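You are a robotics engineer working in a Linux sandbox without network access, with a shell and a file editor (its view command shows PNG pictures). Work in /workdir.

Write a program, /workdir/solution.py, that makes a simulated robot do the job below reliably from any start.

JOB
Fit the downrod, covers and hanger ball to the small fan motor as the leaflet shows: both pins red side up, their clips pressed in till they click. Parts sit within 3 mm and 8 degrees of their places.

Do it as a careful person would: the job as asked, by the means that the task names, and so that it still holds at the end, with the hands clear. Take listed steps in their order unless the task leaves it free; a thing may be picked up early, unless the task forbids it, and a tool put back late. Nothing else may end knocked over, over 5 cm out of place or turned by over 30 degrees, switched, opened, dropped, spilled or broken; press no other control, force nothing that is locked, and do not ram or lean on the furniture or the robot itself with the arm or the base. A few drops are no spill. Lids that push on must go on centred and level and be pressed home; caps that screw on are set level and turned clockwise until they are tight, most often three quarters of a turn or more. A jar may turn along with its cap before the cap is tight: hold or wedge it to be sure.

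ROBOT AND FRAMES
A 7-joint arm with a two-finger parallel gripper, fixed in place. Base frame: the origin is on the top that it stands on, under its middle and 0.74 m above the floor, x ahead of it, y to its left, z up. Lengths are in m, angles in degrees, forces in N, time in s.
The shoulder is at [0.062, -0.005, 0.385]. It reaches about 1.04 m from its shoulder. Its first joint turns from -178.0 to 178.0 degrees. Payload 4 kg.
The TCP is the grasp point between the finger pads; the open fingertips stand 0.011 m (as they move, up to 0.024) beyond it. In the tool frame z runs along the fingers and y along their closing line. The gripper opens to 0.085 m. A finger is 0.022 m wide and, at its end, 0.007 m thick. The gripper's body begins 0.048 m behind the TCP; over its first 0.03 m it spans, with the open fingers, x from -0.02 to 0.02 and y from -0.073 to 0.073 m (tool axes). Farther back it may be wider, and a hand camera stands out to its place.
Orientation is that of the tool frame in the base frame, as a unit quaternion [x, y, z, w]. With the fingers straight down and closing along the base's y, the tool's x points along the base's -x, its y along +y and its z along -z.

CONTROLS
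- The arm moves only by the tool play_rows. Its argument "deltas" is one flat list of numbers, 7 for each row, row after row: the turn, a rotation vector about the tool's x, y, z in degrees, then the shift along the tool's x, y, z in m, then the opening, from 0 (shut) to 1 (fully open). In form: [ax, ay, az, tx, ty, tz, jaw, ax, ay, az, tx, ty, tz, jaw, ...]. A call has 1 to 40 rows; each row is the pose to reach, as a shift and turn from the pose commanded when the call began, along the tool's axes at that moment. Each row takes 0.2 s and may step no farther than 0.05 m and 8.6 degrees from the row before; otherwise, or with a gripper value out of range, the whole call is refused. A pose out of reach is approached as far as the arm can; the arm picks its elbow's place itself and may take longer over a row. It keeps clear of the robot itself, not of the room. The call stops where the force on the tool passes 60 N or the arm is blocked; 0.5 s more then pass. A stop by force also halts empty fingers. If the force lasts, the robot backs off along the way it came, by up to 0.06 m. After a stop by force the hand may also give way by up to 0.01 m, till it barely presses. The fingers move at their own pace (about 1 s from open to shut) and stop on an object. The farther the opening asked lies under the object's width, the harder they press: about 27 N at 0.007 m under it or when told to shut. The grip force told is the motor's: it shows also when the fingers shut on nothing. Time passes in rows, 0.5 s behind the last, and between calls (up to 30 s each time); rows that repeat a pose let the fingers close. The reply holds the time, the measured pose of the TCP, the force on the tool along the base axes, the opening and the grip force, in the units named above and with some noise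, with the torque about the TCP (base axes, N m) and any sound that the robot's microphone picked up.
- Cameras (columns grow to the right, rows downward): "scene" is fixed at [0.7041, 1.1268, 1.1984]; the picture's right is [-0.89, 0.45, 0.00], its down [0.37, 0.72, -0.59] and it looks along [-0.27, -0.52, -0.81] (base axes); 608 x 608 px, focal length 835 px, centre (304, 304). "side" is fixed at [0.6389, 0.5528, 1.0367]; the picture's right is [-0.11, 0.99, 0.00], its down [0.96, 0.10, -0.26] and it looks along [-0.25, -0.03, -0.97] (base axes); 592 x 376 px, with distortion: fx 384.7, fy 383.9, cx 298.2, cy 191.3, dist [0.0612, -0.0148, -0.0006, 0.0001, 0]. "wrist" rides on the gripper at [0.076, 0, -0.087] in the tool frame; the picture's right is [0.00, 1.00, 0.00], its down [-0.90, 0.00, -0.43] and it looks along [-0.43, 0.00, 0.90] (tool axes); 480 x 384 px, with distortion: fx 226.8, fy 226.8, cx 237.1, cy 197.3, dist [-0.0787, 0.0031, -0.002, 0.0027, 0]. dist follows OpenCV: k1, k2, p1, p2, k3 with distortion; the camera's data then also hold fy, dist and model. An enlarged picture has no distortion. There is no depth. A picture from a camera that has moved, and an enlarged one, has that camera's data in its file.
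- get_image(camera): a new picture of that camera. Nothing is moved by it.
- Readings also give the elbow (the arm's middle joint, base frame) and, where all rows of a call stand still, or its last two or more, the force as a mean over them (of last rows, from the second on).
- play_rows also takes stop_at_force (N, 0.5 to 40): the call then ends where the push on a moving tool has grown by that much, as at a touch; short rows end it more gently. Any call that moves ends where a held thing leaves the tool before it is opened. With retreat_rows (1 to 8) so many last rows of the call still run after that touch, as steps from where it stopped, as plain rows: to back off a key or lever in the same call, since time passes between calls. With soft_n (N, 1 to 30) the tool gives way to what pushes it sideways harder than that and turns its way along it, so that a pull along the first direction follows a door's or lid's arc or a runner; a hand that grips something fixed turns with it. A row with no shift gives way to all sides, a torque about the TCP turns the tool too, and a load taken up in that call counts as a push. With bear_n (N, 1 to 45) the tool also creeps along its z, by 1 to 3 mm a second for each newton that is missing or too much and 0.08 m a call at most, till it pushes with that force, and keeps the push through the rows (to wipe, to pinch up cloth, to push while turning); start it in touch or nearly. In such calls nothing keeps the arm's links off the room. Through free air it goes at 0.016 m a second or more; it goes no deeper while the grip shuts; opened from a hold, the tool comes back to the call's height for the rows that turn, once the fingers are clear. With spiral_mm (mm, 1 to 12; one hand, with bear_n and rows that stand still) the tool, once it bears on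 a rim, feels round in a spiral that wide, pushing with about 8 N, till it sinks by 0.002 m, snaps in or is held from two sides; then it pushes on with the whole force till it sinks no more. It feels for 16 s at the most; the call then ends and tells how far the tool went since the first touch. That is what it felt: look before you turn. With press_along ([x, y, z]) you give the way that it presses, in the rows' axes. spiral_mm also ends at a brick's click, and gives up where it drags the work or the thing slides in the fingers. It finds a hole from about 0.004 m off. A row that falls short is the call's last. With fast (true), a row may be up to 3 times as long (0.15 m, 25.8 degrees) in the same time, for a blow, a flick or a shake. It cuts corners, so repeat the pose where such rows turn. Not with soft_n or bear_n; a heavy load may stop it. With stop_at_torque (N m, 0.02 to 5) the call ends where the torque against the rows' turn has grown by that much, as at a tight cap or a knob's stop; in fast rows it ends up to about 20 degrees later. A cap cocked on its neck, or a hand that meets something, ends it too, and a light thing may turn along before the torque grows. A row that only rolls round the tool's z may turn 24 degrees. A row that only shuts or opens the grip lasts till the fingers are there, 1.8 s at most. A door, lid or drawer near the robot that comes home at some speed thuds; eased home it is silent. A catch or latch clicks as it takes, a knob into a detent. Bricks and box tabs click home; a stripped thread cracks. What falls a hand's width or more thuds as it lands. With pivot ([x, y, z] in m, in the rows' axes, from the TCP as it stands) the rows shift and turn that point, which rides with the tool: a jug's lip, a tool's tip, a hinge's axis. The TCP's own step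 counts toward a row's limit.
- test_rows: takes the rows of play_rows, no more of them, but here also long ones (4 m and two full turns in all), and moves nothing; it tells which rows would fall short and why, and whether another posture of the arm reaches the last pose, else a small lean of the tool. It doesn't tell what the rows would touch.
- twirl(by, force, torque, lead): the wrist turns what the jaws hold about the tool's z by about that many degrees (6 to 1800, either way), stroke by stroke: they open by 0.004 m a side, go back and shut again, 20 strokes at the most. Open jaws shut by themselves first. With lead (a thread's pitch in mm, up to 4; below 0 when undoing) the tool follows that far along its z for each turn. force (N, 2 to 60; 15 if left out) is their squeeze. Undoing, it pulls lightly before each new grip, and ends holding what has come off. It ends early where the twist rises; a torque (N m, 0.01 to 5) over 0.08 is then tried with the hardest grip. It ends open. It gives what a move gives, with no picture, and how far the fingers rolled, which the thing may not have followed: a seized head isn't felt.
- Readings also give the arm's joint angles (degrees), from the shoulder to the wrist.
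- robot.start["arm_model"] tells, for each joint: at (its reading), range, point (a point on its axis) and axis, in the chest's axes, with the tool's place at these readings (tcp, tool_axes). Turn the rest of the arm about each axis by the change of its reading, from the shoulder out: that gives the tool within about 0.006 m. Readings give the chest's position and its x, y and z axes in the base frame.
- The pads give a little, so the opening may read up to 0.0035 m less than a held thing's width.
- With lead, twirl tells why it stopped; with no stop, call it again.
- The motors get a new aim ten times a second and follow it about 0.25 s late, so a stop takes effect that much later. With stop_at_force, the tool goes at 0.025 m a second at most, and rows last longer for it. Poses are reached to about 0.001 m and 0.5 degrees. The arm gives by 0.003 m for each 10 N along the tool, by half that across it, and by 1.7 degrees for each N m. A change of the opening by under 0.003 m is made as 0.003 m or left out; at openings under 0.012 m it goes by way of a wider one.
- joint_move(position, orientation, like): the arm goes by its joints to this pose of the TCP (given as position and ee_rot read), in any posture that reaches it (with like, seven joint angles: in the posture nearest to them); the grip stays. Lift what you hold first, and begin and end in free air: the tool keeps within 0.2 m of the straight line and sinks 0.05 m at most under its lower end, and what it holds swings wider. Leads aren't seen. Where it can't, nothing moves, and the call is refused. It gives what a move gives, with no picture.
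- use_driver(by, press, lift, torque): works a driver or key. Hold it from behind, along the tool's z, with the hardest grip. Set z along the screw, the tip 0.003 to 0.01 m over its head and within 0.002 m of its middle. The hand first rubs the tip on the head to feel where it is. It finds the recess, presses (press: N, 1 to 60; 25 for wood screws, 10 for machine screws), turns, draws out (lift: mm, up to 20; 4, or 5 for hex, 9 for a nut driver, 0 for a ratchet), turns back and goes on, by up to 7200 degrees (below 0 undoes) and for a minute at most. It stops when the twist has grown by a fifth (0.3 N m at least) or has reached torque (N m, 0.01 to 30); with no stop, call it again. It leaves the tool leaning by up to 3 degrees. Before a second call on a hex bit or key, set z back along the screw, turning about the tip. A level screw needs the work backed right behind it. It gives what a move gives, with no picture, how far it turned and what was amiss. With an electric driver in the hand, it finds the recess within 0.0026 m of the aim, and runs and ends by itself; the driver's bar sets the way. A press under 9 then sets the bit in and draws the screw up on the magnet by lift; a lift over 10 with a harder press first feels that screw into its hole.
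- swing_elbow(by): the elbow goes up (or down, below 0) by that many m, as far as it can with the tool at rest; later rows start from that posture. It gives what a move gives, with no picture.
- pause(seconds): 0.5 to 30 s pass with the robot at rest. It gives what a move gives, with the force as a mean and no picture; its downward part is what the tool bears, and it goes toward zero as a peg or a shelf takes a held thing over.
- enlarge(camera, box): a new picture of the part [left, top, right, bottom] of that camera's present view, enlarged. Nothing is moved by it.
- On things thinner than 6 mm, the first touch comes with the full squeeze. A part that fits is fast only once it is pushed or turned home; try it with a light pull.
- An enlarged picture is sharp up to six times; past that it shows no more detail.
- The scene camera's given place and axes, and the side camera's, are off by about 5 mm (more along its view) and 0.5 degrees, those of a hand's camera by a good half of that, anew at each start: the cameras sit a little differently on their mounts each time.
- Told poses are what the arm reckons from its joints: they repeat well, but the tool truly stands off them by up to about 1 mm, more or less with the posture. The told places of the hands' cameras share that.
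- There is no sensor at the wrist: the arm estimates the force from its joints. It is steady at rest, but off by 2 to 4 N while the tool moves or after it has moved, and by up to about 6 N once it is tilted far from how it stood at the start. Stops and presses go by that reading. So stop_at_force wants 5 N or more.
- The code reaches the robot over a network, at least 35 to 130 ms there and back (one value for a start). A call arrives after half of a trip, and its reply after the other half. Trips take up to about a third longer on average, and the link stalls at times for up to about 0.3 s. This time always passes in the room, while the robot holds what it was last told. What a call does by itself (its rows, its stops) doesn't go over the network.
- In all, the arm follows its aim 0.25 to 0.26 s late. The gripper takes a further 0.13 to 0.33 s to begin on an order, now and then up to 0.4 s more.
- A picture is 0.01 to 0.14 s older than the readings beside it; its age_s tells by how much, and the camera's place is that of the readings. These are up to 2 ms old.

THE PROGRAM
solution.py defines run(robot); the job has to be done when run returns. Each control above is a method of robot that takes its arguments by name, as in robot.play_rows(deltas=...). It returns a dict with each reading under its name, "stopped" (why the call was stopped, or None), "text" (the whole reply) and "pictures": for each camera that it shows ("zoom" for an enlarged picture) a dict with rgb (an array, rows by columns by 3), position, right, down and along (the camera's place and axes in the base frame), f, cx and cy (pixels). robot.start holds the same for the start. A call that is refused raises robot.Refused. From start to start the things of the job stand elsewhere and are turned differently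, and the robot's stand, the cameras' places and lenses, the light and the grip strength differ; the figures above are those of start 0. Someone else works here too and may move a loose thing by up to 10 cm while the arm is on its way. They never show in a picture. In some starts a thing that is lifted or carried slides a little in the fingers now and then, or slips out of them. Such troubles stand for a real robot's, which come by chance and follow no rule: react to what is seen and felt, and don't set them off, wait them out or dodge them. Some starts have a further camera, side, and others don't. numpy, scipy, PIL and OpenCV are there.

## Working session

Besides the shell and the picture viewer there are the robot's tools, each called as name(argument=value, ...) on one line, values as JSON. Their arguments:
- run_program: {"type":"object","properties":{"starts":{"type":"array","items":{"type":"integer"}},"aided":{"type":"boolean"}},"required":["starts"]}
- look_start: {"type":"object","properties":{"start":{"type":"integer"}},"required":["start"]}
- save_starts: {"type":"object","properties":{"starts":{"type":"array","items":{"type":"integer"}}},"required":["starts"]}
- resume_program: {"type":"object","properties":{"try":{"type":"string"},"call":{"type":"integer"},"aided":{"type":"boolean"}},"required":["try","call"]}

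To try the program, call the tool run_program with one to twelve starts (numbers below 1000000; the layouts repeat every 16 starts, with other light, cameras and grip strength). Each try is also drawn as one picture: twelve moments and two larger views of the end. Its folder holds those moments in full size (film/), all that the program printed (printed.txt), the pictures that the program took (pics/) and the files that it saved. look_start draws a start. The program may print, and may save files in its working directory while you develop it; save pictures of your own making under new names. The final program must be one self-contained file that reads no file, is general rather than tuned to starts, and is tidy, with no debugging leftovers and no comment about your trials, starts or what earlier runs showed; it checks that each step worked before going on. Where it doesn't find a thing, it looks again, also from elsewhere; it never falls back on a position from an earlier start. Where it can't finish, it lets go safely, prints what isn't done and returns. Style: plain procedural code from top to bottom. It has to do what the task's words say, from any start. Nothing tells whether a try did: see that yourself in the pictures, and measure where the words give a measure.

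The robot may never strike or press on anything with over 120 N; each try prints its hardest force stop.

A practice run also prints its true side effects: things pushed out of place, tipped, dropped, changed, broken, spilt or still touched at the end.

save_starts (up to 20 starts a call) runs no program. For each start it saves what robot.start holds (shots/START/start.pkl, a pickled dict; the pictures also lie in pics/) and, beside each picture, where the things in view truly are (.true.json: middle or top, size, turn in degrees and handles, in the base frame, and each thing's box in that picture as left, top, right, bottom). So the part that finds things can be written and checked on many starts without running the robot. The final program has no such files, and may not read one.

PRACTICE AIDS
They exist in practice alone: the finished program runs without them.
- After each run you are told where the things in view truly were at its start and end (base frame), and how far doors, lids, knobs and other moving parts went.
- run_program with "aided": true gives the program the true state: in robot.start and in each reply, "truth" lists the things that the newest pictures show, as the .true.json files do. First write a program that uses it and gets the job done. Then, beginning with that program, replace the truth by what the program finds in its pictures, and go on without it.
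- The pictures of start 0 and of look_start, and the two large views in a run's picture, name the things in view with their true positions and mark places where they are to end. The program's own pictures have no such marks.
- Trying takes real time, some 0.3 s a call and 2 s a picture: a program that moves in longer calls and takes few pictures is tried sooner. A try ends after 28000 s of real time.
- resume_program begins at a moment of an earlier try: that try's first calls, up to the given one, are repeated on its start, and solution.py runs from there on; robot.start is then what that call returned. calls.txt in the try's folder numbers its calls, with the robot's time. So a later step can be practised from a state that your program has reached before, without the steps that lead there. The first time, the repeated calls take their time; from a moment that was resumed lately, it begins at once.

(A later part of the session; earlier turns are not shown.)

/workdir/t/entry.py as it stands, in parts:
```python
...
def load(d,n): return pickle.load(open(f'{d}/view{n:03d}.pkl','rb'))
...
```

```bash
cd /workdir; cat t/lowroll2.py; cat t/trace.py
```

```text
# changes of the lower pin's true tilt after its clip is done
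import pickle,sys,glob,re,numpy as np
for b in sys.argv[1:]:
  for d in sorted(glob.glob(f'runs/{b}_start*')):
    phase={}; cur=''; on=False
    for l in open(d+'/log.txt'):
        if l.startswith('DONE lower clip'): on=True
        if l.startswith('>>'): cur=l[3:].strip()[:22]
        m=re.match(r'\s+view (\d+) wrist',l)
        if m and on: phase[int(m[1])]=cur
    last=None; out=[]; cov=''
    for n in sorted(phase):
        try: dd=pickle.load(open(f'{d}/view{n:03d}.pkl','rb'))
        except: continue
        tr=dd['truth'] or []
        for t in tr:
            if t['name']=='cross pin' and abs(t['centre'][2]-.107)<.003:
                if last is None or abs(t['tilt']-last)>=2: out.append('[%s]%d'%(phase[n] if last is not None else '',t['tilt'])); last=t['tilt']
        if phase[n]=='let_go cover' and not cov:
            c=[t['centre'] for t in tr if 'cover' in t['name']]; p=[t['centre'] for t in tr if t['name']=='cross pin' and abs(t['centre'][2]-.107)<.003]
            if c and p: cov=str(np.round(1000*(np.array(c[0])-p[0])[:2]@dd['things']['board'][0][:2,:2],1))
    if cov: print(d[5:].replace('_start',' '),'cover off',cov,*out)


# ======== development tracing
import pickle, time, traceback
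np.set_printoptions(precision=1, suppress=True, linewidth=200)
_log = [None]; _n = [0]; _t0 = time.time()
def log(*a):
    if _log[0] is None: _log[0] = open('log.txt', 'a', buffering=1)
    print(*a, file=_log[0])
def pose_text(T):
    return '%s %s' % (np.round(T[:3, 3], 1), np.round(Rotation.from_matrix(T[:3, :3]).as_euler('ZYX', degrees=True), 1))
def in_kit(T):
    return inverse(kit()) @ T if 'motor' in things else T
class Traced:
    def __init__(s, robot): s.r = robot; s.start = robot.start; s.Refused = robot.Refused; s.n = 0
    def __getattr__(s, name):
        def call(**k):
            extra = {a: b for a, b in k.items() if a not in ('deltas', 'position', 'orientation', 'like')}
            try: r = getattr(s.r, name)(**k)
            except s.Refused as e:
                log('  REFUSED', name, e, np.round(k.get('like', 0))); raise
            s.n += 1
            if 'position' in r:
                T = shift(1000 * np.array(r['position'])); T[:3, :3] = Rotation.from_quat(r['ee_rot']).as_matrix()
                known = ('stopped', 'text', 't', 'position', 'ee_rot', 'force', 'wrist_torque', 'width', 'grasp_force', 'joint angles', 'elbow', "joints allow a turn about the tool's z of", 'chest position', 'chest axes', 'truth', 'pictures')
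                log(' #%d' % s.n, name[:5], extra or '', 't', r['t'], pose_text(in_kit(T)), 'F', in_kit(np.eye(4))[:3, :3] @ r['force'], 'w', round(r['width'] * 1000, 1), ('STOP ' + r['stopped'][11:50]) if r['stopped'] else '', {a: b for a, b in r.items() if a not in known and a != 'mean force' and not a.startswith('stopped')} or '', np.round(r['joint angles']).astype(int) if name == 'joint_move' else '')
            else: log(' #%d' % s.n, name, k.get('camera', r['text'][:200]))
            if 'truth' in r: rig['truth'] = r['truth']
            return r
        return call
_make_view = make_view
def make_view(picture, camera):
    v = _make_view(picture, camera); _n[0] += 1; v['id'] = _n[0]
    with open('view%03d.pkl' % _n[0], 'wb') as f:
        pickle.dump(dict(picture={k: (cv2.imencode('.png', np.asarray(x).astype(np.uint8))[1] if k == 'rgb' else x) for k, x in picture.items()}, camera=camera, joints=rig['joints'], arm=rig['arm'], tool=rig['tool'], width=rig['width'], mount=rig['mount'], drift=rig['drift'], call=getattr(rig['robot'], 'n', 0),
                         lens={k: l['T'] for k, l in rig['lens'].items()}, things={k: (t['T'], t['held']) for k, t in things.items()}, truth=rig.get('truth')), f)
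    log('   view', _n[0], camera)
    return v

def checkpoint(label):
    n = rig['robot'].n
    state = dict(rig={k: v for k, v in rig.items() if k != 'robot' and not isinstance(k, tuple)}, things={k: {a: b for a, b in t.items() if a != 'shape'} for k, t in things.items()}, n=n, view=_n[0])
    pickle.dump(state, open('state%03d.pkl' % n, 'wb')); log('==== checkpoint', label, 'call', n)
def restore(robot, run, n):
    state = pickle.load(open('/workdir/runs/%s/state%03d.pkl' % (run, n), 'rb'))
    rig.clear(); things.clear(); rig.update(state['rig'], robot=Traced(robot)); rig['robot'].n = state['n']; _n[0] = state['view']
    for k, t in state['things'].items(): things[k] = dict(t, shape=SHAPES[k.split()[-1]])
    log('restored', run, n, 'off by', np.array(robot.start['position']) * 1000 - rig['tool'][:3, 3] if 'position' in robot.start else '')

def _wrap(name, after):
    f = globals()[name]
    def g(*a, **k):
        t = time.process_time(); before = {n: th['T'] for n, th in things.items()}
        r = f(*a, **k)
        try: after(r, before, time.process_time() - t, *a, **k)
        except Exception as e: log('trace hook failed', name, repr(e))
        return r
    globals()[name] = g
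_last = {}
_wrap('fit', lambda r, b, t, *a, **k: _last.update(found=r.round(2).tolist()))
def _obs(r, before, t, views, free, fixed=()):
    log('OBSERVE', 'ok' if r > SEEN else 'BAD', free, list(fixed), '%.2f' % r, _last['found'][:2], 'drift', pose_text(rig['drift']))
    for n in free:
        m = ''
        if n in SEATS and SEATS[n][0] in things and misfit(n)[1] < 40: m = 'misfit %s' % np.round(misfit(n), 1)
        log('     ', n, 'change', pose_text(inverse(before[n]) @ things[n]['T']), 'now', pose_text(in_kit(pose_of(n))), m)
_wrap('observe', _obs)
def _lik(r, before, t, views, name, guesses, resting=False):
    log('LIKELIEST', name, 'of', len(guesses), 'q %.2f colour %.2f' % r[:2], pose_text(inverse(things[name]['T']) @ r[2]['T'] if r[2]['held'] else in_kit(r[2]['T'])), 'cpu %.0f' % t)
_wrap('likeliest', _lik)
_wrap('recognise', lambda r, b, t, name, T, fallen=None: log('RECOGNISE', name, r, fallen, pose_text(in_kit(T)), 'cpu %.0f' % t))
_wrap('finds_it_slid', lambda r, b, t, name, g: log('SLID?', name, r))
_wrap('stations_of', lambda r, b, t, name: log('STATIONS', name, np.round(r[:2]).tolist()) if 'clip' in name else None)
_wrap('shows_clip', lambda r, b, t, name, s: log('shows', s[0], r))
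def _plan(r, before, t, name, goals, *a, **k):
    log('PLAN', name, 'cpu %.0f' % t, None if r is None else (pose_text(r[0]['T']), 'w %.0f cost %.0f' % (r[0]['width'], r[0]['cost']), 'place ' + pose_text(in_kit(r[2])) if r[2] is not None else 'direct short %.0f roll %.0f' % (r[1]['short'], r[1]['roll'])))
_wrap('plan_taking', _plan)
_wrap('calibrate', lambda *a: log('CALIBRATE', _last['found'], pose_text(rig['lens']['wrist']['T'])))
_wrap('calibrate_scene_camera', lambda *a: log('SCENE', _last['found'], pose_text(rig['lens']['scene']['T'])))
_wrap('survey', lambda *a: checkpoint('survey'))
def _done(r, b, t, name):
    log('DONE', name, np.round(misfit(name), 1), pose_text(in_kit(pose_of(name)))); rig['done'] = rig.get('done', []) + [name]; checkpoint(name)
_wrap('fit_part', _done)
def _announce(name):
    f = globals()[name]
    def g(*a, **k):
        log('>>', name, *[x for x in a if isinstance(x, (str, float, int))]); return f(*a, **k)
    globals()[name] = g
for _f in ('pick', 'lift', 'lay_down', 'bring_in', 'slide_home', 'push_through', 'click_home', 'let_go', 'recover', 'put_aside', 'inspect_pin', 'find_hole', 'press_down', 'roll_upright', 'stand_tall', 'search', 'press_from_above', 'square_up', 'right_pin', 'inspect_clip', 'show_pin'): _announce(_f)
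def _trouble(self, *a): log('TROUBLE', *a); Exception.__init__(self, *a)
Trouble.__init__ = _trouble
_wrap('low_way', lambda r, b, t, g, *a: log('LOW', held(), r and [int(T[2, 3]) for T in r], 'cpu %.0f' % t))
```

```bash
cd /workdir && cat src/b_shapes2.py src/f_kit.py; python3 -m t.lowroll2 026 033 035 036 2>&1 | cut -c1-260
```

```text
def motor_shape():
    return turned_shape(
        [(0, 9), (90, 9), (105, 30), (105, 52), (98, 66), (80, 76), (50, 81), (28, 82), (28, 84), (16, 84),
         (16, 123), (13.7, 123), (11.2, 120), (11.2, 91), (0, 91)], rims=(8, 10, 11, 12), flanks=(9,), pitch=1.2,
        marks=[both_sides(rectangle(16.5, 26.5, -1.5, 1.5, 84.2, 0.5)), cross_hole(16, 3.35, LOWER_HOLE)])


def board_shape():
    lines = np.vstack([rectangle(-360, 360, -190, 130, z, 7) for z in (0, BOARD_TOP)])
    return block_shape([(-360, 360, -190, 130, -20, BOARD_TOP)], lines, pitch=50)


def holders_shape():
    """The rod's holder, the ball's peg, the clips' blocks and the two pin rests, in the kit frame."""
    x, y = ROD_HOLDER
    blocks = [(x - a, x + a, y - b, y + b, BOARD_TOP, 33) for a, b in ((19, 7), (17, 12), (12, 17), (7, 19))]
    blocks += [(x - 12, x + 12, y - 12, y + 12, BOARD_TOP, 24) for x, y in CLIP_BLOCKS]
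    blocks.append((267, 283, 47, 63, BOARD_TOP, 30))
    for y in (-42, -124):
        blocks += [(159, 171, y - 9, y + 9, BOARD_TOP, 25), (191, 199, y - 4, y + 4, BOARD_TOP, 17)]
    return block_shape(blocks, pitch=20)


def rod_shape():
    line = [stroke([(10.75, y, 24), (10.75, y, 128)], 2.5) for y in (-0.8, 0.8)]
    return turned_shape([(8.4, 0), (10.65, 0), (10.65, ROD_LENGTH - 0.4), (10.4, ROD_LENGTH), (8.4, ROD_LENGTH)],
                        rims=(1, 3, 4), flanks=(1,),
                        marks=[both_sides(np.vstack(line)), cross_hole(10.65, 3.35, 16), cross_hole(10.65, 3.35, 136)])


def cover_shape():
    return turned_shape([(41, 0), (43.2, 0), (41.2, 8), (40.2, 18), (39.2, 35), (37.2, 52), (32.7, 62), (18, 62), (18, 79.5),
                         (13.55, 88), (11.6, 88), (11.6, 62), (14, 58), (30, 58), (35, 35)],
                        rims=(1, 6, 9, 10), flanks=(1, 2, 3, 4, 5, 7, 8))


def ring_shape():
    return turned_shape([(20.5, 0), (29, 0), (29, 10), (20.5, 10), (18.7, 8), (18.7, 2)],
                        rims=(0, 1, 2, 3, 4, 5), flanks=(1,), pitch=1.0)


def canopy_shape():
    return turned_shape([(19, 0), (27.05, 0), (27.05, 13), (39.5, 20), (51, 30), (56.4, 41), (60.15, 52), (58.7, 52), (53, 41),
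                         (47, 31.5), (37, 22.5), (26, 15), (24, 3), (19, 2)], rims=(1, 6, 13), flanks=(1, 2, 3, 4, 5))


def ball_shape():
    return turned_shape([(11.2, 0), (16.7, 0), (21, 8), (23.1, 18.8), (16, 18.8), (16, 50.2), (15, 51.2), (6.9, 51.2),
                         (6.9, 48), (11.2, 48)], rims=(3, 6, 7), flanks=(1, 2, 4), pitch=1.2,
                        marks=[both_sides(rectangle(8.1, 14.3, -1.6, 1.6, 51.4, 0.5)), cross_hole(16, 3.3, BALL_HOLE)])


def pin_shape():
    """Origin where the shank leaves the head; the shank runs along -x and the red face looks along z."""
    shank = turned_shape([(0, -PIN_LENGTH), (1.3, -PIN_LENGTH), (3, -39.4), (3, 0), (0, 0)], rims=(1,), flanks=(1, 2), pitch=0.8)
    axis, a = turn(Y, 90), np.linspace(0, 2 * np.pi, 25)
    hole = stroke(np.c_[1.62 * np.cos(a) - PIN_HOLE, 1.62 * np.sin(a), np.sqrt(9 - (1.62 * np.sin(a)) ** 2)], 9)
    head = block_shape([(0, 11, -6, 6, -7, 7)], pitch=6)
    corners = np.array([(x, y, z) for x in (0.27, 10.7) for y in (-5.75, 5.75) for z in (-6.75, 6.75)])
    edges = [stroke([corners[i], corners[i + k]], 0.8)[1:-1] for k in (1, 2, 4) for i in range(8) if not i & k]
    lines = [moved(axis, shank["lines"][::3]), hole, moved(turn(X, 180), hole), *edges,
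             rectangle(0.78, 10.2, -5.25, 5.25, 7.1, 0.6)]
    return dict(lines=np.vstack(lines), flanks=shank["flanks"], axis=axis, bound=(np.array([-16.0, 0, 0]), 29.0),
                solid=lambda points: head["solid"](points) | shank["solid"](points @ axis[:3, :3]),
                distance=lambda points: np.minimum(head["distance"](points), shank["distance"](points @ axis[:3, :3])),
                skin=np.vstack([head["skin"], carry(axis, shank["skin"][::3])]))


def clip_shape():
    """Origin at the tip of the straight leg; the loop stands along z and bulges along y."""
    course = [(0, 0), (0, 24.3), (-1.2, 27.5), (-3, 30.2), (-3.4, 33.8), (-2.8, 37.5), (0, 39.8), (3.6, 40.6), (6.9, 39.5),
              (9.4, 37), (9.8, 34), (8.8, 29.3), (6.9, 24), (1.8, 14.4), (2.2, 12.8), (4.5, 10), (4.2, 6.5), (7.2, 0)]
    wire = stroke([(0, y, z) for y, z in course], 0.6)
    return dict(block_shape([(-0.7, 0.7, -4, 10.5, 0, 41.3)], wire), wire=True, solid=lambda points: points[..., 0] > np.inf)


SHAPES = dict(motor=motor_shape(), board=board_shape(), holders=holders_shape(), rod=rod_shape(), cover=cover_shape(),
              ring=ring_shape(), canopy=canopy_shape(), ball=ball_shape(), pin=pin_shape(), clip=clip_shape())
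STAND = block_shape([(-85, 140, -140, 240, 0, 115), (-90, -5, 135, 220, 100, 1200)], pitch=500)   # the robot's plate and pole

# Colours, points that have them, and the way that these must face to be seen, if any.
PAINT = dict(
    rod=[("white", circle(5, z, 4)[:, :3], None) for z in (50, 120)], cover=[("white", circle(26, 45, 10)[:, :3], None)],
    ring=[("brass", circle(24, 6, 10)[:, :3], None)], canopy=[("white", circle(44, 26, 10)[:, :3], None)],
    ball=[("black", circle(14, 25, 10)[:, :3], None), ("red", np.array([(x, 0, 51.4) for x in (-12, -10, 10, 12)]), Z)], clip=[],
    pin=[("grey", np.outer(range(-32, -2, 6), X), None), ("other", carry(shift(-20, 0, 0) @ turn(Y, 90), circle(11, 0, 10)[:, :3]), None)] + [
        ("grey" if roll else "red", carry(turn(X, roll), circle(2, 6.5, 4)[:, :3] + 5.5 * X), turn(X, roll)[:3, 2])
        for roll in (0, 90, 180, 270)])
# ---------------------------------------------------------------- finding the kit

def kit_from_colour(views):
    """The pose at which the green board, with the motor standing on it, best matches the views."""
    pitch, axis = 6.0, np.arange(-1250.0, 1251.0, 6.0)
    x, y = np.meshgrid(axis, axis)
    layers = []
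    for height in (BOARD_TOP, 45.0):
        green = np.zeros(x.shape, np.float32)
        for view in views:
            pixels = project(view, np.dstack([x, y, np.full(x.shape, height)]))
            r, g, b = np.moveaxis(sample(view["rgb"], pixels).astype(np.float32) + 3, -1, 0)
            green += np.where((g > 1.12 * r) & (g > 1.18 * b), 1.0, -0.3) * in_picture(view, pixels) * (r + g + b > 15)
        layers.append(np.clip(green, -0.3, 1))
    u, v = np.meshgrid(*[np.arange(-75, 76) * pitch] * 2)
    motor = cv2.filter2D(layers[1], -1, -2 * (np.hypot(u, v) < 98).astype(np.float32))
    best = (-np.inf, None)
    for yaw in range(0, 360, 3):
        outside = SHAPES["board"]["distance"](carry(turn(Z, -yaw), np.dstack([u, v, np.full(u.shape, BOARD_TOP)])))
        pattern = np.where(outside <= 0, np.hypot(u, v) > 150, -1.5 * (outside < 40)).astype(np.float32)
        _, score, _, (column, row) = cv2.minMaxLoc(cv2.filter2D(layers[0], -1, pattern) + motor)
        if score > best[0]:
            best = score, shift(axis[column], axis[row], 0) @ turn(Z, yaw)
    return best[1]


def place_kit(T):
    for name in ("motor", "board", "holders"):
        things[name] = estimate(T, [4, 4, 0.3, 0.03, 0.03, 0.5], SHAPES[name])


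def outward(point):
    """The azimuth that points away from the robot."""
    return heading(point - rig["arm"]["points"][0])


def over(x, y):
    """Brings the wrist camera high over a point of the kit frame, with the fingers out of the way."""
    point = carry(kit(), [x, y, BOARD_TOP])
    look_from(point - 115 * turn(Z, outward(point))[:3, 0], outward(point), -10, 460)
    return point


def find_kit():
    """Finds the board and the motor on it; where the guess is not borne out, looks from further places."""
    views = [snapshot("scene"), snapshot("wrist")]
    for azimuth in (0, 50, -50, 100, -100):
        place_kit(kit_from_colour(views))
        board = doubt(things["board"], [30, 30, 0.3, 0.03, 0.03, 4])
        try:
            over(0, -30)
            views.append(snapshot("wrist"))
            found = fit([(views[-1], board)], [board, rig["lens"]["wrist"]], 40, [things["motor"]])[0, 0]
            if found > 0.5:
                return place_kit(board["T"])
        except Trouble:
            pass
        things.clear()
        travel(turn(Z, azimuth) @ shift(480, 0, 420) @ hand_turn(0, -20))
        views.append(snapshot("wrist"))
    raise Trouble("the kit was not found")


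def calibrate():
    """Measures how both cameras really sit, on the coupling and on the fingers."""
    motor, board, lens = things["motor"], things["board"], rig["lens"]
    coupling, pairs = carry(kit(), [0, 0, 105]), []
    set_jaws(50)
    for azimuth in (-80, 0, 80):
        T = shift(coupling + [0, 0, 80]) @ hand_turn(outward(coupling) + azimuth)
        glide(T) if pairs else travel(T)
        pairs.append((close_up("wrist", coupling, 90), motor))
    unknowns = [motor, lens["wrist"]] + [view["drift"] for view, _ in pairs]
    fit(pairs, unknowns, 15)
    for opening in (50, 14):
        set_jaws(opening)
        view = close_up("wrist", carry(rig["tool"], [6, 0, 0]), max(45, opening + 25))
        pairs.append((view, estimate(np.eye(4), [1] * 6, fingers_shape(view["width"]), held=True)))
    found = fit(pairs, unknowns, 2)
    if found[:, 0].min() < 0.6:
        raise Trouble("the motor's coupling was not recognised")
    place_kit(motor["T"])
    set_jaws(FULL_OPENING)


def calibrate_scene_camera():
    """Measures how the scene camera really stands, on the board and the coupling."""
    lens, motor = rig["lens"]["scene"], things["motor"]
    pairs = [(snapshot("scene"), things["board"])]
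    fit(pairs, [lens], 30, [motor])
    pairs.append((close_up("scene", carry(kit(), [0, 0, 105]), 90), motor))
    fit(pairs, [lens], 8, [motor])
    rely_on(lens, [0.7, 0.7, 1.5, 0.02, 0.02, 0.1])
026 188 cover off [0. 0.] []7 [let_go upper pin]5 [press_down upper clip ]7
026 189 cover off [0.7 0.7] []0 [slide_home upper pin]6 [slide_home upper pin]8 [slide_home upper pin]14 [let_go upper pin]16 [let_go upper clip]18
026 190 cover off [0. 0.] []0
026 191 cover off [-0. -1.] []0 [slide_home upper pin]2 [slide_home upper pin]0 [slide_home upper pin]2 [slide_home upper pin]5 [let_go upper pin]7 [let_go upper clip]2
026 192 cover off [1. 1.] []1 [slide_home ball]7 [slide_home upper pin]9 [slide_home upper pin]7 [slide_home upper pin]9 [let_go upper pin]6
026 193 cover off [ 1. -1.] []0
026 194 cover off [-1.  0.] []0 [slide_home upper pin]2 [let_go upper pin]0
026 195 cover off [0.7 0.7] []1 [press_down upper clip ]3
026 196 cover off [ 1.4 -0. ] []1 [slide_home upper pin]3 [slide_home upper pin]7 [let_go upper pin]9
026 197 cover off [ 0.7 -0.7] []1
026 198 cover off [ 0.  -1.4] []4 [slide_home canopy]6 [slide_home upper pin]3 [slide_home upper pin]6 [slide_home upper pin]0 [let_go upper clip]3
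033 236 cover off [0.7 0.7] []0 [press_down upper clip ]2 [press_down upper clip ]5 [press_down upper clip ]9 [press_down upper clip ]11
033 237 cover off [ 0.7 -0.7] []0 [slide_home upper pin]2 [slide_home upper pin]4 [slide_home upper pin]2 [slide_home upper pin]0 [slide_home upper pin]2
033 238 cover off [ 0. -1.] []0
033 239 cover off [ 1. -1.] []0
033 240 cover off [0. 0.] []0 [slide_home upper pin]3 [let_go upper pin]1 [press_down upper clip ]4 [inspect_clip upper cli]2
033 241 cover off [-0.  1.] []0
033 242 cover off [-1. -1.] []2 [slide_home ball]4 [slide_home upper pin]2 [slide_home upper pin]0 [let_go upper pin]3 [press_down upper clip ]1
033 243 cover off [-0.  -1.4] []1 [slide_home cover]8 [slide_home upper pin]11 [press_down upper clip ]17 [inspect_clip upper cli]19
033 244 cover off [1.4 0. ] []0 [slide_home upper pin]2 [slide_home upper pin]0
033 245 cover off [1.4 0. ] []1 [slide_home ring]3 [slide_home upper pin]1 [let_go upper pin]3 [press_down upper clip ]1
033 246 cover off [ 0.7 -0.7] []0 [slide_home upper pin]2 [slide_home upper pin]0
033 247 cover off [ 1. -0.] []0 [slide_home upper pin]2 [let_go upper pin]0
036 252 cover off [ 0.7 -0.7] []0
036 253 cover off [0. 0.] []1 [slide_home ring]7 [slide_home ball]5 [push_through upper pin]3 [push_through upper pin]1 [inspect_clip upper cli]6
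036 254 cover off [1. 0.] []2 [slide_home cover]5 [slide_home ball]2 [press_down upper clip ]0
036 255 cover off [0. 0.] []0 [slide_home ball]2 [push_through upper pin]0
036 256 cover off [0. 0.] []0
036 257 cover off [0. 0.] []1
036 258 cover off [ 0. -1.] []0 [push_through upper pin]2 [let_go upper pin]0 [press_down upper clip ]3 [inspect_clip upper cli]0
036 259 cover off [ 0.7 -0.7] []1 [let_go upper pin]3 [inspect_clip upper cli]5
036 260 cover off [0. 0.] []0 [push_through upper pin]4 [let_go upper pin]0
036 261 cover off [0. 0.] []1
036 262 cover off [0. 0.] []1
036 263 cover off [0. 0.] []2 [slide_home cover]0 [push_through upper pin]3 [press_down upper clip ]0
```

```bash
cd /workdir && cat sl.sh; ./sl.sh 037_start273 ">> bring_in ball" 90 | cut -c1-220
```

```text
#!/bin/bash
# sl.sh RUN FROMPATTERN NLINES [nth]: compact log excerpt
n=$(grep -n -- "$2" runs/$1/log.txt | sed -n "${4:-1}p" | cut -d: -f1)
tail -n +$n runs/$1/log.txt | grep -v "enlarge\|pause\|get_image\|view.*scene\|rod change" | sed 's/  */ /g; s/\. / /g; s/\.\]/]/g; s/OBSERVE//; s/drift.*//; s/.stop_at_force.: //; s/change.*now//; s/row.*//; s/play_//; s/view \([0-9]*\) wrist/v\1/; s/\[ /[/g; s/ \]/]/g' | cut -c1-150 | head -$3 | awk '{ if ($1 ~ /^v[0-9]/ || $1=="ok" || $1=="BAD") printf "%s", $0; else print }'
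>> bring_in ball
LOW ball [158, 158, 380, 320] cpu 4
 #423  t 688.1 [-42.4 6.6 319.7] [-0.7 -0.2 -179.9] F [0.2 2.6 -0.5] w 30.8 
 v185 ok ['rod'] [] 0.95 [[0.95, 0.67], [0.95, 0.58]]  v187 ok ['ball', 'rod'] [] 0.86 [[0.84, 1.0], [0.88, 0.75]]  ball  [-41.3 7.8 265.9] [-0.5 -0 0] 
 #429  {8} t 693.6 [1.6 4.8 321.2] [-0.6 -0.2 -179.9] F [0.5 0.8 -1.2] w 30.8 
 v189 ok ['ball', 'rod'] [] 0.89 [[0.84, 1.0], [0.93, 0.76]]  ball  [2.6 6 266.8] [-0.6 -0.1 0.2] misfit [72.3 0.1 0.3]
 #433  {8} t 696.7 [1.4 4.8 308.9] [-0.7 -0.2 -179.9] F [1.8 -0.4 -1.4] w 30.8 
 v191 ok ['ball', 'rod'] [] 0.88 [[0.86, 1.0], [0.91, 0.76]]  ball  [2.5 6.1 255] [-0.7 -0.2 0.2] misfit [60.5 0 0.3]
 #437  {8} t 699.2 [1.8 5.3 303.7] [-0.2 0.1 179.7] F [1.3 0.2 -0.7] w 30.8 
 v193 ok ['ball', 'rod'] [] 0.89 [[0.86, 1.0], [0.92, 0.77]]  ball  [2.6 6 249.5] [-0.2 0.2 -0.2] misfit [55.1 0.2 0.4]
 #441  {8} t 701.7 [1.8 5.3 299.7] [-0.2 0.1 179.7] F [1.6 0.2 -0.5] w 30.8 
>> slide_home ball
 #442  {7.0} t 708.4 [1.8 5.1 260.4] [-0.5 -0.3 179.7] F [0.4 0.5 -1.3] w 30.8 STOP 
 v195 ok ['ball', 'rod'] [] 0.87 [[0.83, 1.0], [0.91, 0.76]]  ball  [3.4 6.1 206.8] [-0.5 -0.4 -0] misfit [12.3 0.3 0.4]
 #446  {15} t 710.9 [1.8 5 264.1] [-0.5 -0.3 179.7] F [-0.1 1.2 -0.4] w 30.8 
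 v197 ok ['ball', 'rod'] [] 0.87 [[0.83, 1.0], [0.91, 0.76]]  ball  [3.3 6 209.9] [-0.5 -0.4 -0.1] misfit [15.5 0.2 0.4]
 #450  {12} t 713.5 [1.8 4.9 263.9] [-0.5 0 -179.9] F [-0.1 0.8 -0.3] w 30.8 
 #451  t 714.2 [2.2 5.5 263.8] [-0.5 0.1 179.9] F [-0.1 0.5 0.4] w 30.8 
 #452  {7.5} t 717.0 [2 4.8 249.3] [-0.6 0.2 179.5] F [0.3 -2.2 2.7] w 30.8 
 v199 ok ['ball', 'rod'] [] 0.85 [[0.8, 1.0], [0.89, 0.76]]  ball  [3.2 5.1 195.3] [-0.5 0.3 -0.3] misfit [0.8 0.7 0.4]
>> let_go ball
 #456  t 720.3 [2.1 4.9 249] [-0.6 0.3 179.5] F [2 -0.1 -0] w 50.2 
 #457  t 722.6 [2.3 5.3 298.8] [-0.6 -0.1 179.8] F [0.2 1.3 -1.1] w 50.2 
 v201 ok ['ball', 'rod'] [] 0.90 [[0.9, 1.0], [0.9, 1.0]]  ball  [2.5 3.9 194.9] [-0.4 1.1 -2] misfit [0.5 1.9 2.3]
DONE ball [0.5 1.9 2.3] [2.5 3.9 194.9] [-0.4 1.1 -2]
==== checkpoint ball call 460
PLAN upper pin cpu 6 ('[11.5 -0 21.7] [180 0 180]', 'w 12 cost -12', 'direct short 0 roll 0')
>> pick upper pin
 #461  t 731.2 [2.1 5.4 298.2] [-0.6 0 179.9] F [-0 1.3 -1] w 23.9 
 #462  t 733.3 [2.7 4.8 340.8] [-0.6 -0.1 179.8] F [-0.1 1.5 -2.3] w 23.9 
 #463 joint t 735.2 [-10.5 -149 339.6] [-24.1 5.9 -178.3] F [0.5 0.3 0.2] w 23.9 [-46 38 -1 65 1 83 21]
 #464  t 738.0 [-10.6 -148.7 82.1] [-24 5.9 -178.3] F [1 1.2 0.6] w 23.9 
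 v203 ok ['upper pin'] [] 0.88 [[0.87, 1.0], [0.89, 1.0]]  upper pin  [-1.8 -150.1 15.3] [155.9 -6.1 -2] 
 #468  {8} t 742.2 [-11.5 -148.4 52.4] [-24.5 6.3 -178.2] F [0.2 0.4 -0.5] w 23.9 
 v205 ok ['upper pin'] [] 0.85 [[0.84, 1.0], [0.87, 0.41]]  upper pin  [-1.8 -150.2 15.4] [156 -6.1 -0.8] 
 #472  {8} t 746.3 [-10.5 -147.4 38.9] [-24 6.5 -178.7] F [-0.2 0.2 -1.5] w 23.9 
 #473  t 747.6 [-10.5 -147.5 39.1] [-23.7 6.1 -178.8] F [-0.5 1 0.8] w 12.2 
>> lift upper pin
 #474  {20} t 749.4 [-10.9 -147.4 52.9] [-23.7 6.1 -178.8] F [2.9 0.4 0.3] w 12.2 
 #475  t 751.4 [-10.9 -147.5 83.8] [-23.7 6.2 -178.9] F [1.8 0.9 -0.8] w 12.2 
 #476  {10} t 754.8 [56.9 -122.5 83.4] [-23.7 6.2 -178.9] F [0.2 1.8 -0] w 4.2 STOP 
TROUBLE the upper pin slipped out of the fingers
>> recover upper pin
 #477  t 757.1 [56.7 -122 133.3] [-23.7 6.2 -178.9] F [0.1 -0.8 -1.5] w 4.2 
 #478  t 759.2 [57.1 -122.4 250.2] [-23.7 6.1 -178.8] F [0.5 0.4 -0.4] w 4.2 
 #479 joint t 761.2 [27.1 1 340.3] [-29.3 -4.9 179.9] F [-0.2 0.2 -3.2] w 4.2 [-29 22 1 92 0 61 0]
 v207 ok ['ball'] [] 0.89 [[0.88, 0.95], [0.9, 1.0]]  ball  [2 3.3 194.9] [-0.4 1.1 -2] misfit [0.5 2.7 2.3]
 v209 ok ['ball', 'rod'] [] 0.89 [[0.89, 0.95], [0.9, 1.0]]  ball  [2 3.4 194.8] [-0.3 1.1 -2.1] misfit [0.3 1.7 2.4]
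>> search
 #485 joint t 765.5 [39.6 -98.5 354.6] [-37.9 -9.8 -179.9] F [0.2 0.3 -0.2] w 4.2 [-39 26 -1 83 0 61 0]
 v211 v212LIKELIEST upper pin of 16 q 0.90 colour 0.93 [62.9 -131 15.2] [157.5 -5.3 -1.1] cpu 1
LIKELIEST upper pin of 5 q 0.89 colour 0.93 [62.5 -131.1 15.3] [157.8 -5.7 -2.6] cpu 1
RECOGNISE upper pin True True [63.2 -131 16.5] [156.2 -6.6 0] cpu 3
PLAN upper pin cpu 4 ('[11.5 -0 23.2] [180 0 180]', 'w 12 cost -6', 'direct short 0 roll 0')
>> pick upper pin
 #493  t 787.5 [40.4 -99.2 353.2] [-37.9 -10.2 -179.9] F [0.5 1.2 -1.6] w 23.9 
 #494 joint t 789.7 [52.9 -130.6 220.1] [-22.2 5.8 -177.5] F [0.4 1.7 0.7] w 23.9 [-41 49 -1 67 0 71 17]
 #495  t 791.5 [53 -130.6 84.1] [-22.2 5.8 -177.5] F [1.3 1.7 -0.2] w 23.9 
 v214 ok ['upper pin'] [] 0.86 [[0.87, 1.0], [0.85, 1.0]]  upper pin  [62 -130.6 15.6] [157.7 -5.7 -2.8] 
 #499  {8} t 795.5 [52.3 -129.4 55.5] [-22.2 5.6 -177.1] F [0.1 0.6 -0.6] w 23.9 
```

```bash
cd /workdir && python3 - <<'E'
import pickle,glob
fs=sorted(glob.glob('runs/037_start273/view*.pkl'))
d=pickle.load(open(fs[-1],'rb'))
for t in d['truth']: print(t)
E
```

```text
{'name': 'short downrod', 'centre': [0.44, -0.232, 0.167], 'size': [0.021, 0.021, 0.152], 'yaw': -1.0, 'tilt': 0, 'foot_top_z': [0.091, 0.243]}
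{'name': 'cross pin', 'centre': [0.44, -0.232, 0.227], 'size': [0.054, 0.012, 0.014], 'yaw': -1.0, 'tilt': 0, 'foot_top_z': [0.22, 0.234]}
{'name': 'coupling cover', 'centre': [0.44, -0.231, 0.126], 'size': [0.086, 0.084, 0.088], 'yaw': -165.0, 'tilt': 0, 'foot_top_z': [0.082, 0.17]}
{'name': 'trim ring', 'centre': [0.441, -0.23, 0.149], 'size': [0.058, 0.057, 0.01], 'yaw': -113.0, 'tilt': 0, 'foot_top_z': [0.144, 0.154]}
{'name': 'white canopy', 'centre': [0.441, -0.231, 0.181], 'size': [0.121, 0.118, 0.053], 'yaw': 135.0, 'tilt': 0, 'foot_top_z': [0.154, 0.207]}
{'name': 'hanger ball', 'centre': [0.44, -0.232, 0.22], 'size': [0.046, 0.046, 0.052], 'yaw': -1.0, 'tilt': 0, 'foot_top_z': [0.194, 0.246]}
{'name': 'cross pin', 'centre': [0.44, -0.232, 0.107], 'size': [0.054, 0.012, 0.014], 'yaw': 0.0, 'tilt': 20, 'foot_top_z': [0.098, 0.115]}
{'name': 'spring clip', 'centre': [0.42, -0.228, 0.237], 'size': [0.001, 0.014, 0.041], 'yaw': 0.0, 'tilt': 0, 'foot_top_z': [0.217, 0.258]}
{'name': 'small fan motor', 'centre': [0.44, -0.232, 0.066], 'size': [0.21, 0.21, 0.114], 'yaw': 0.0, 'tilt': 0, 'foot_top_z': [0.009, 0.123]}
{'name': 'green kit board', 'centre': [0.44, -0.262, 0.017], 'size': [0.72, 0.32, 0.033], 'yaw': 0.0, 'tilt': 0, 'foot_top_z': [0.0, 0.033]}
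{'name': 'downrod leaflet', 'centre': [0.454, 0.046, 0.133], 'size': [0.42, 0.193, 0.265], 'yaw': 5.0, 'tilt': 0, 'foot_top_z': [0.0, 0.265]}
```

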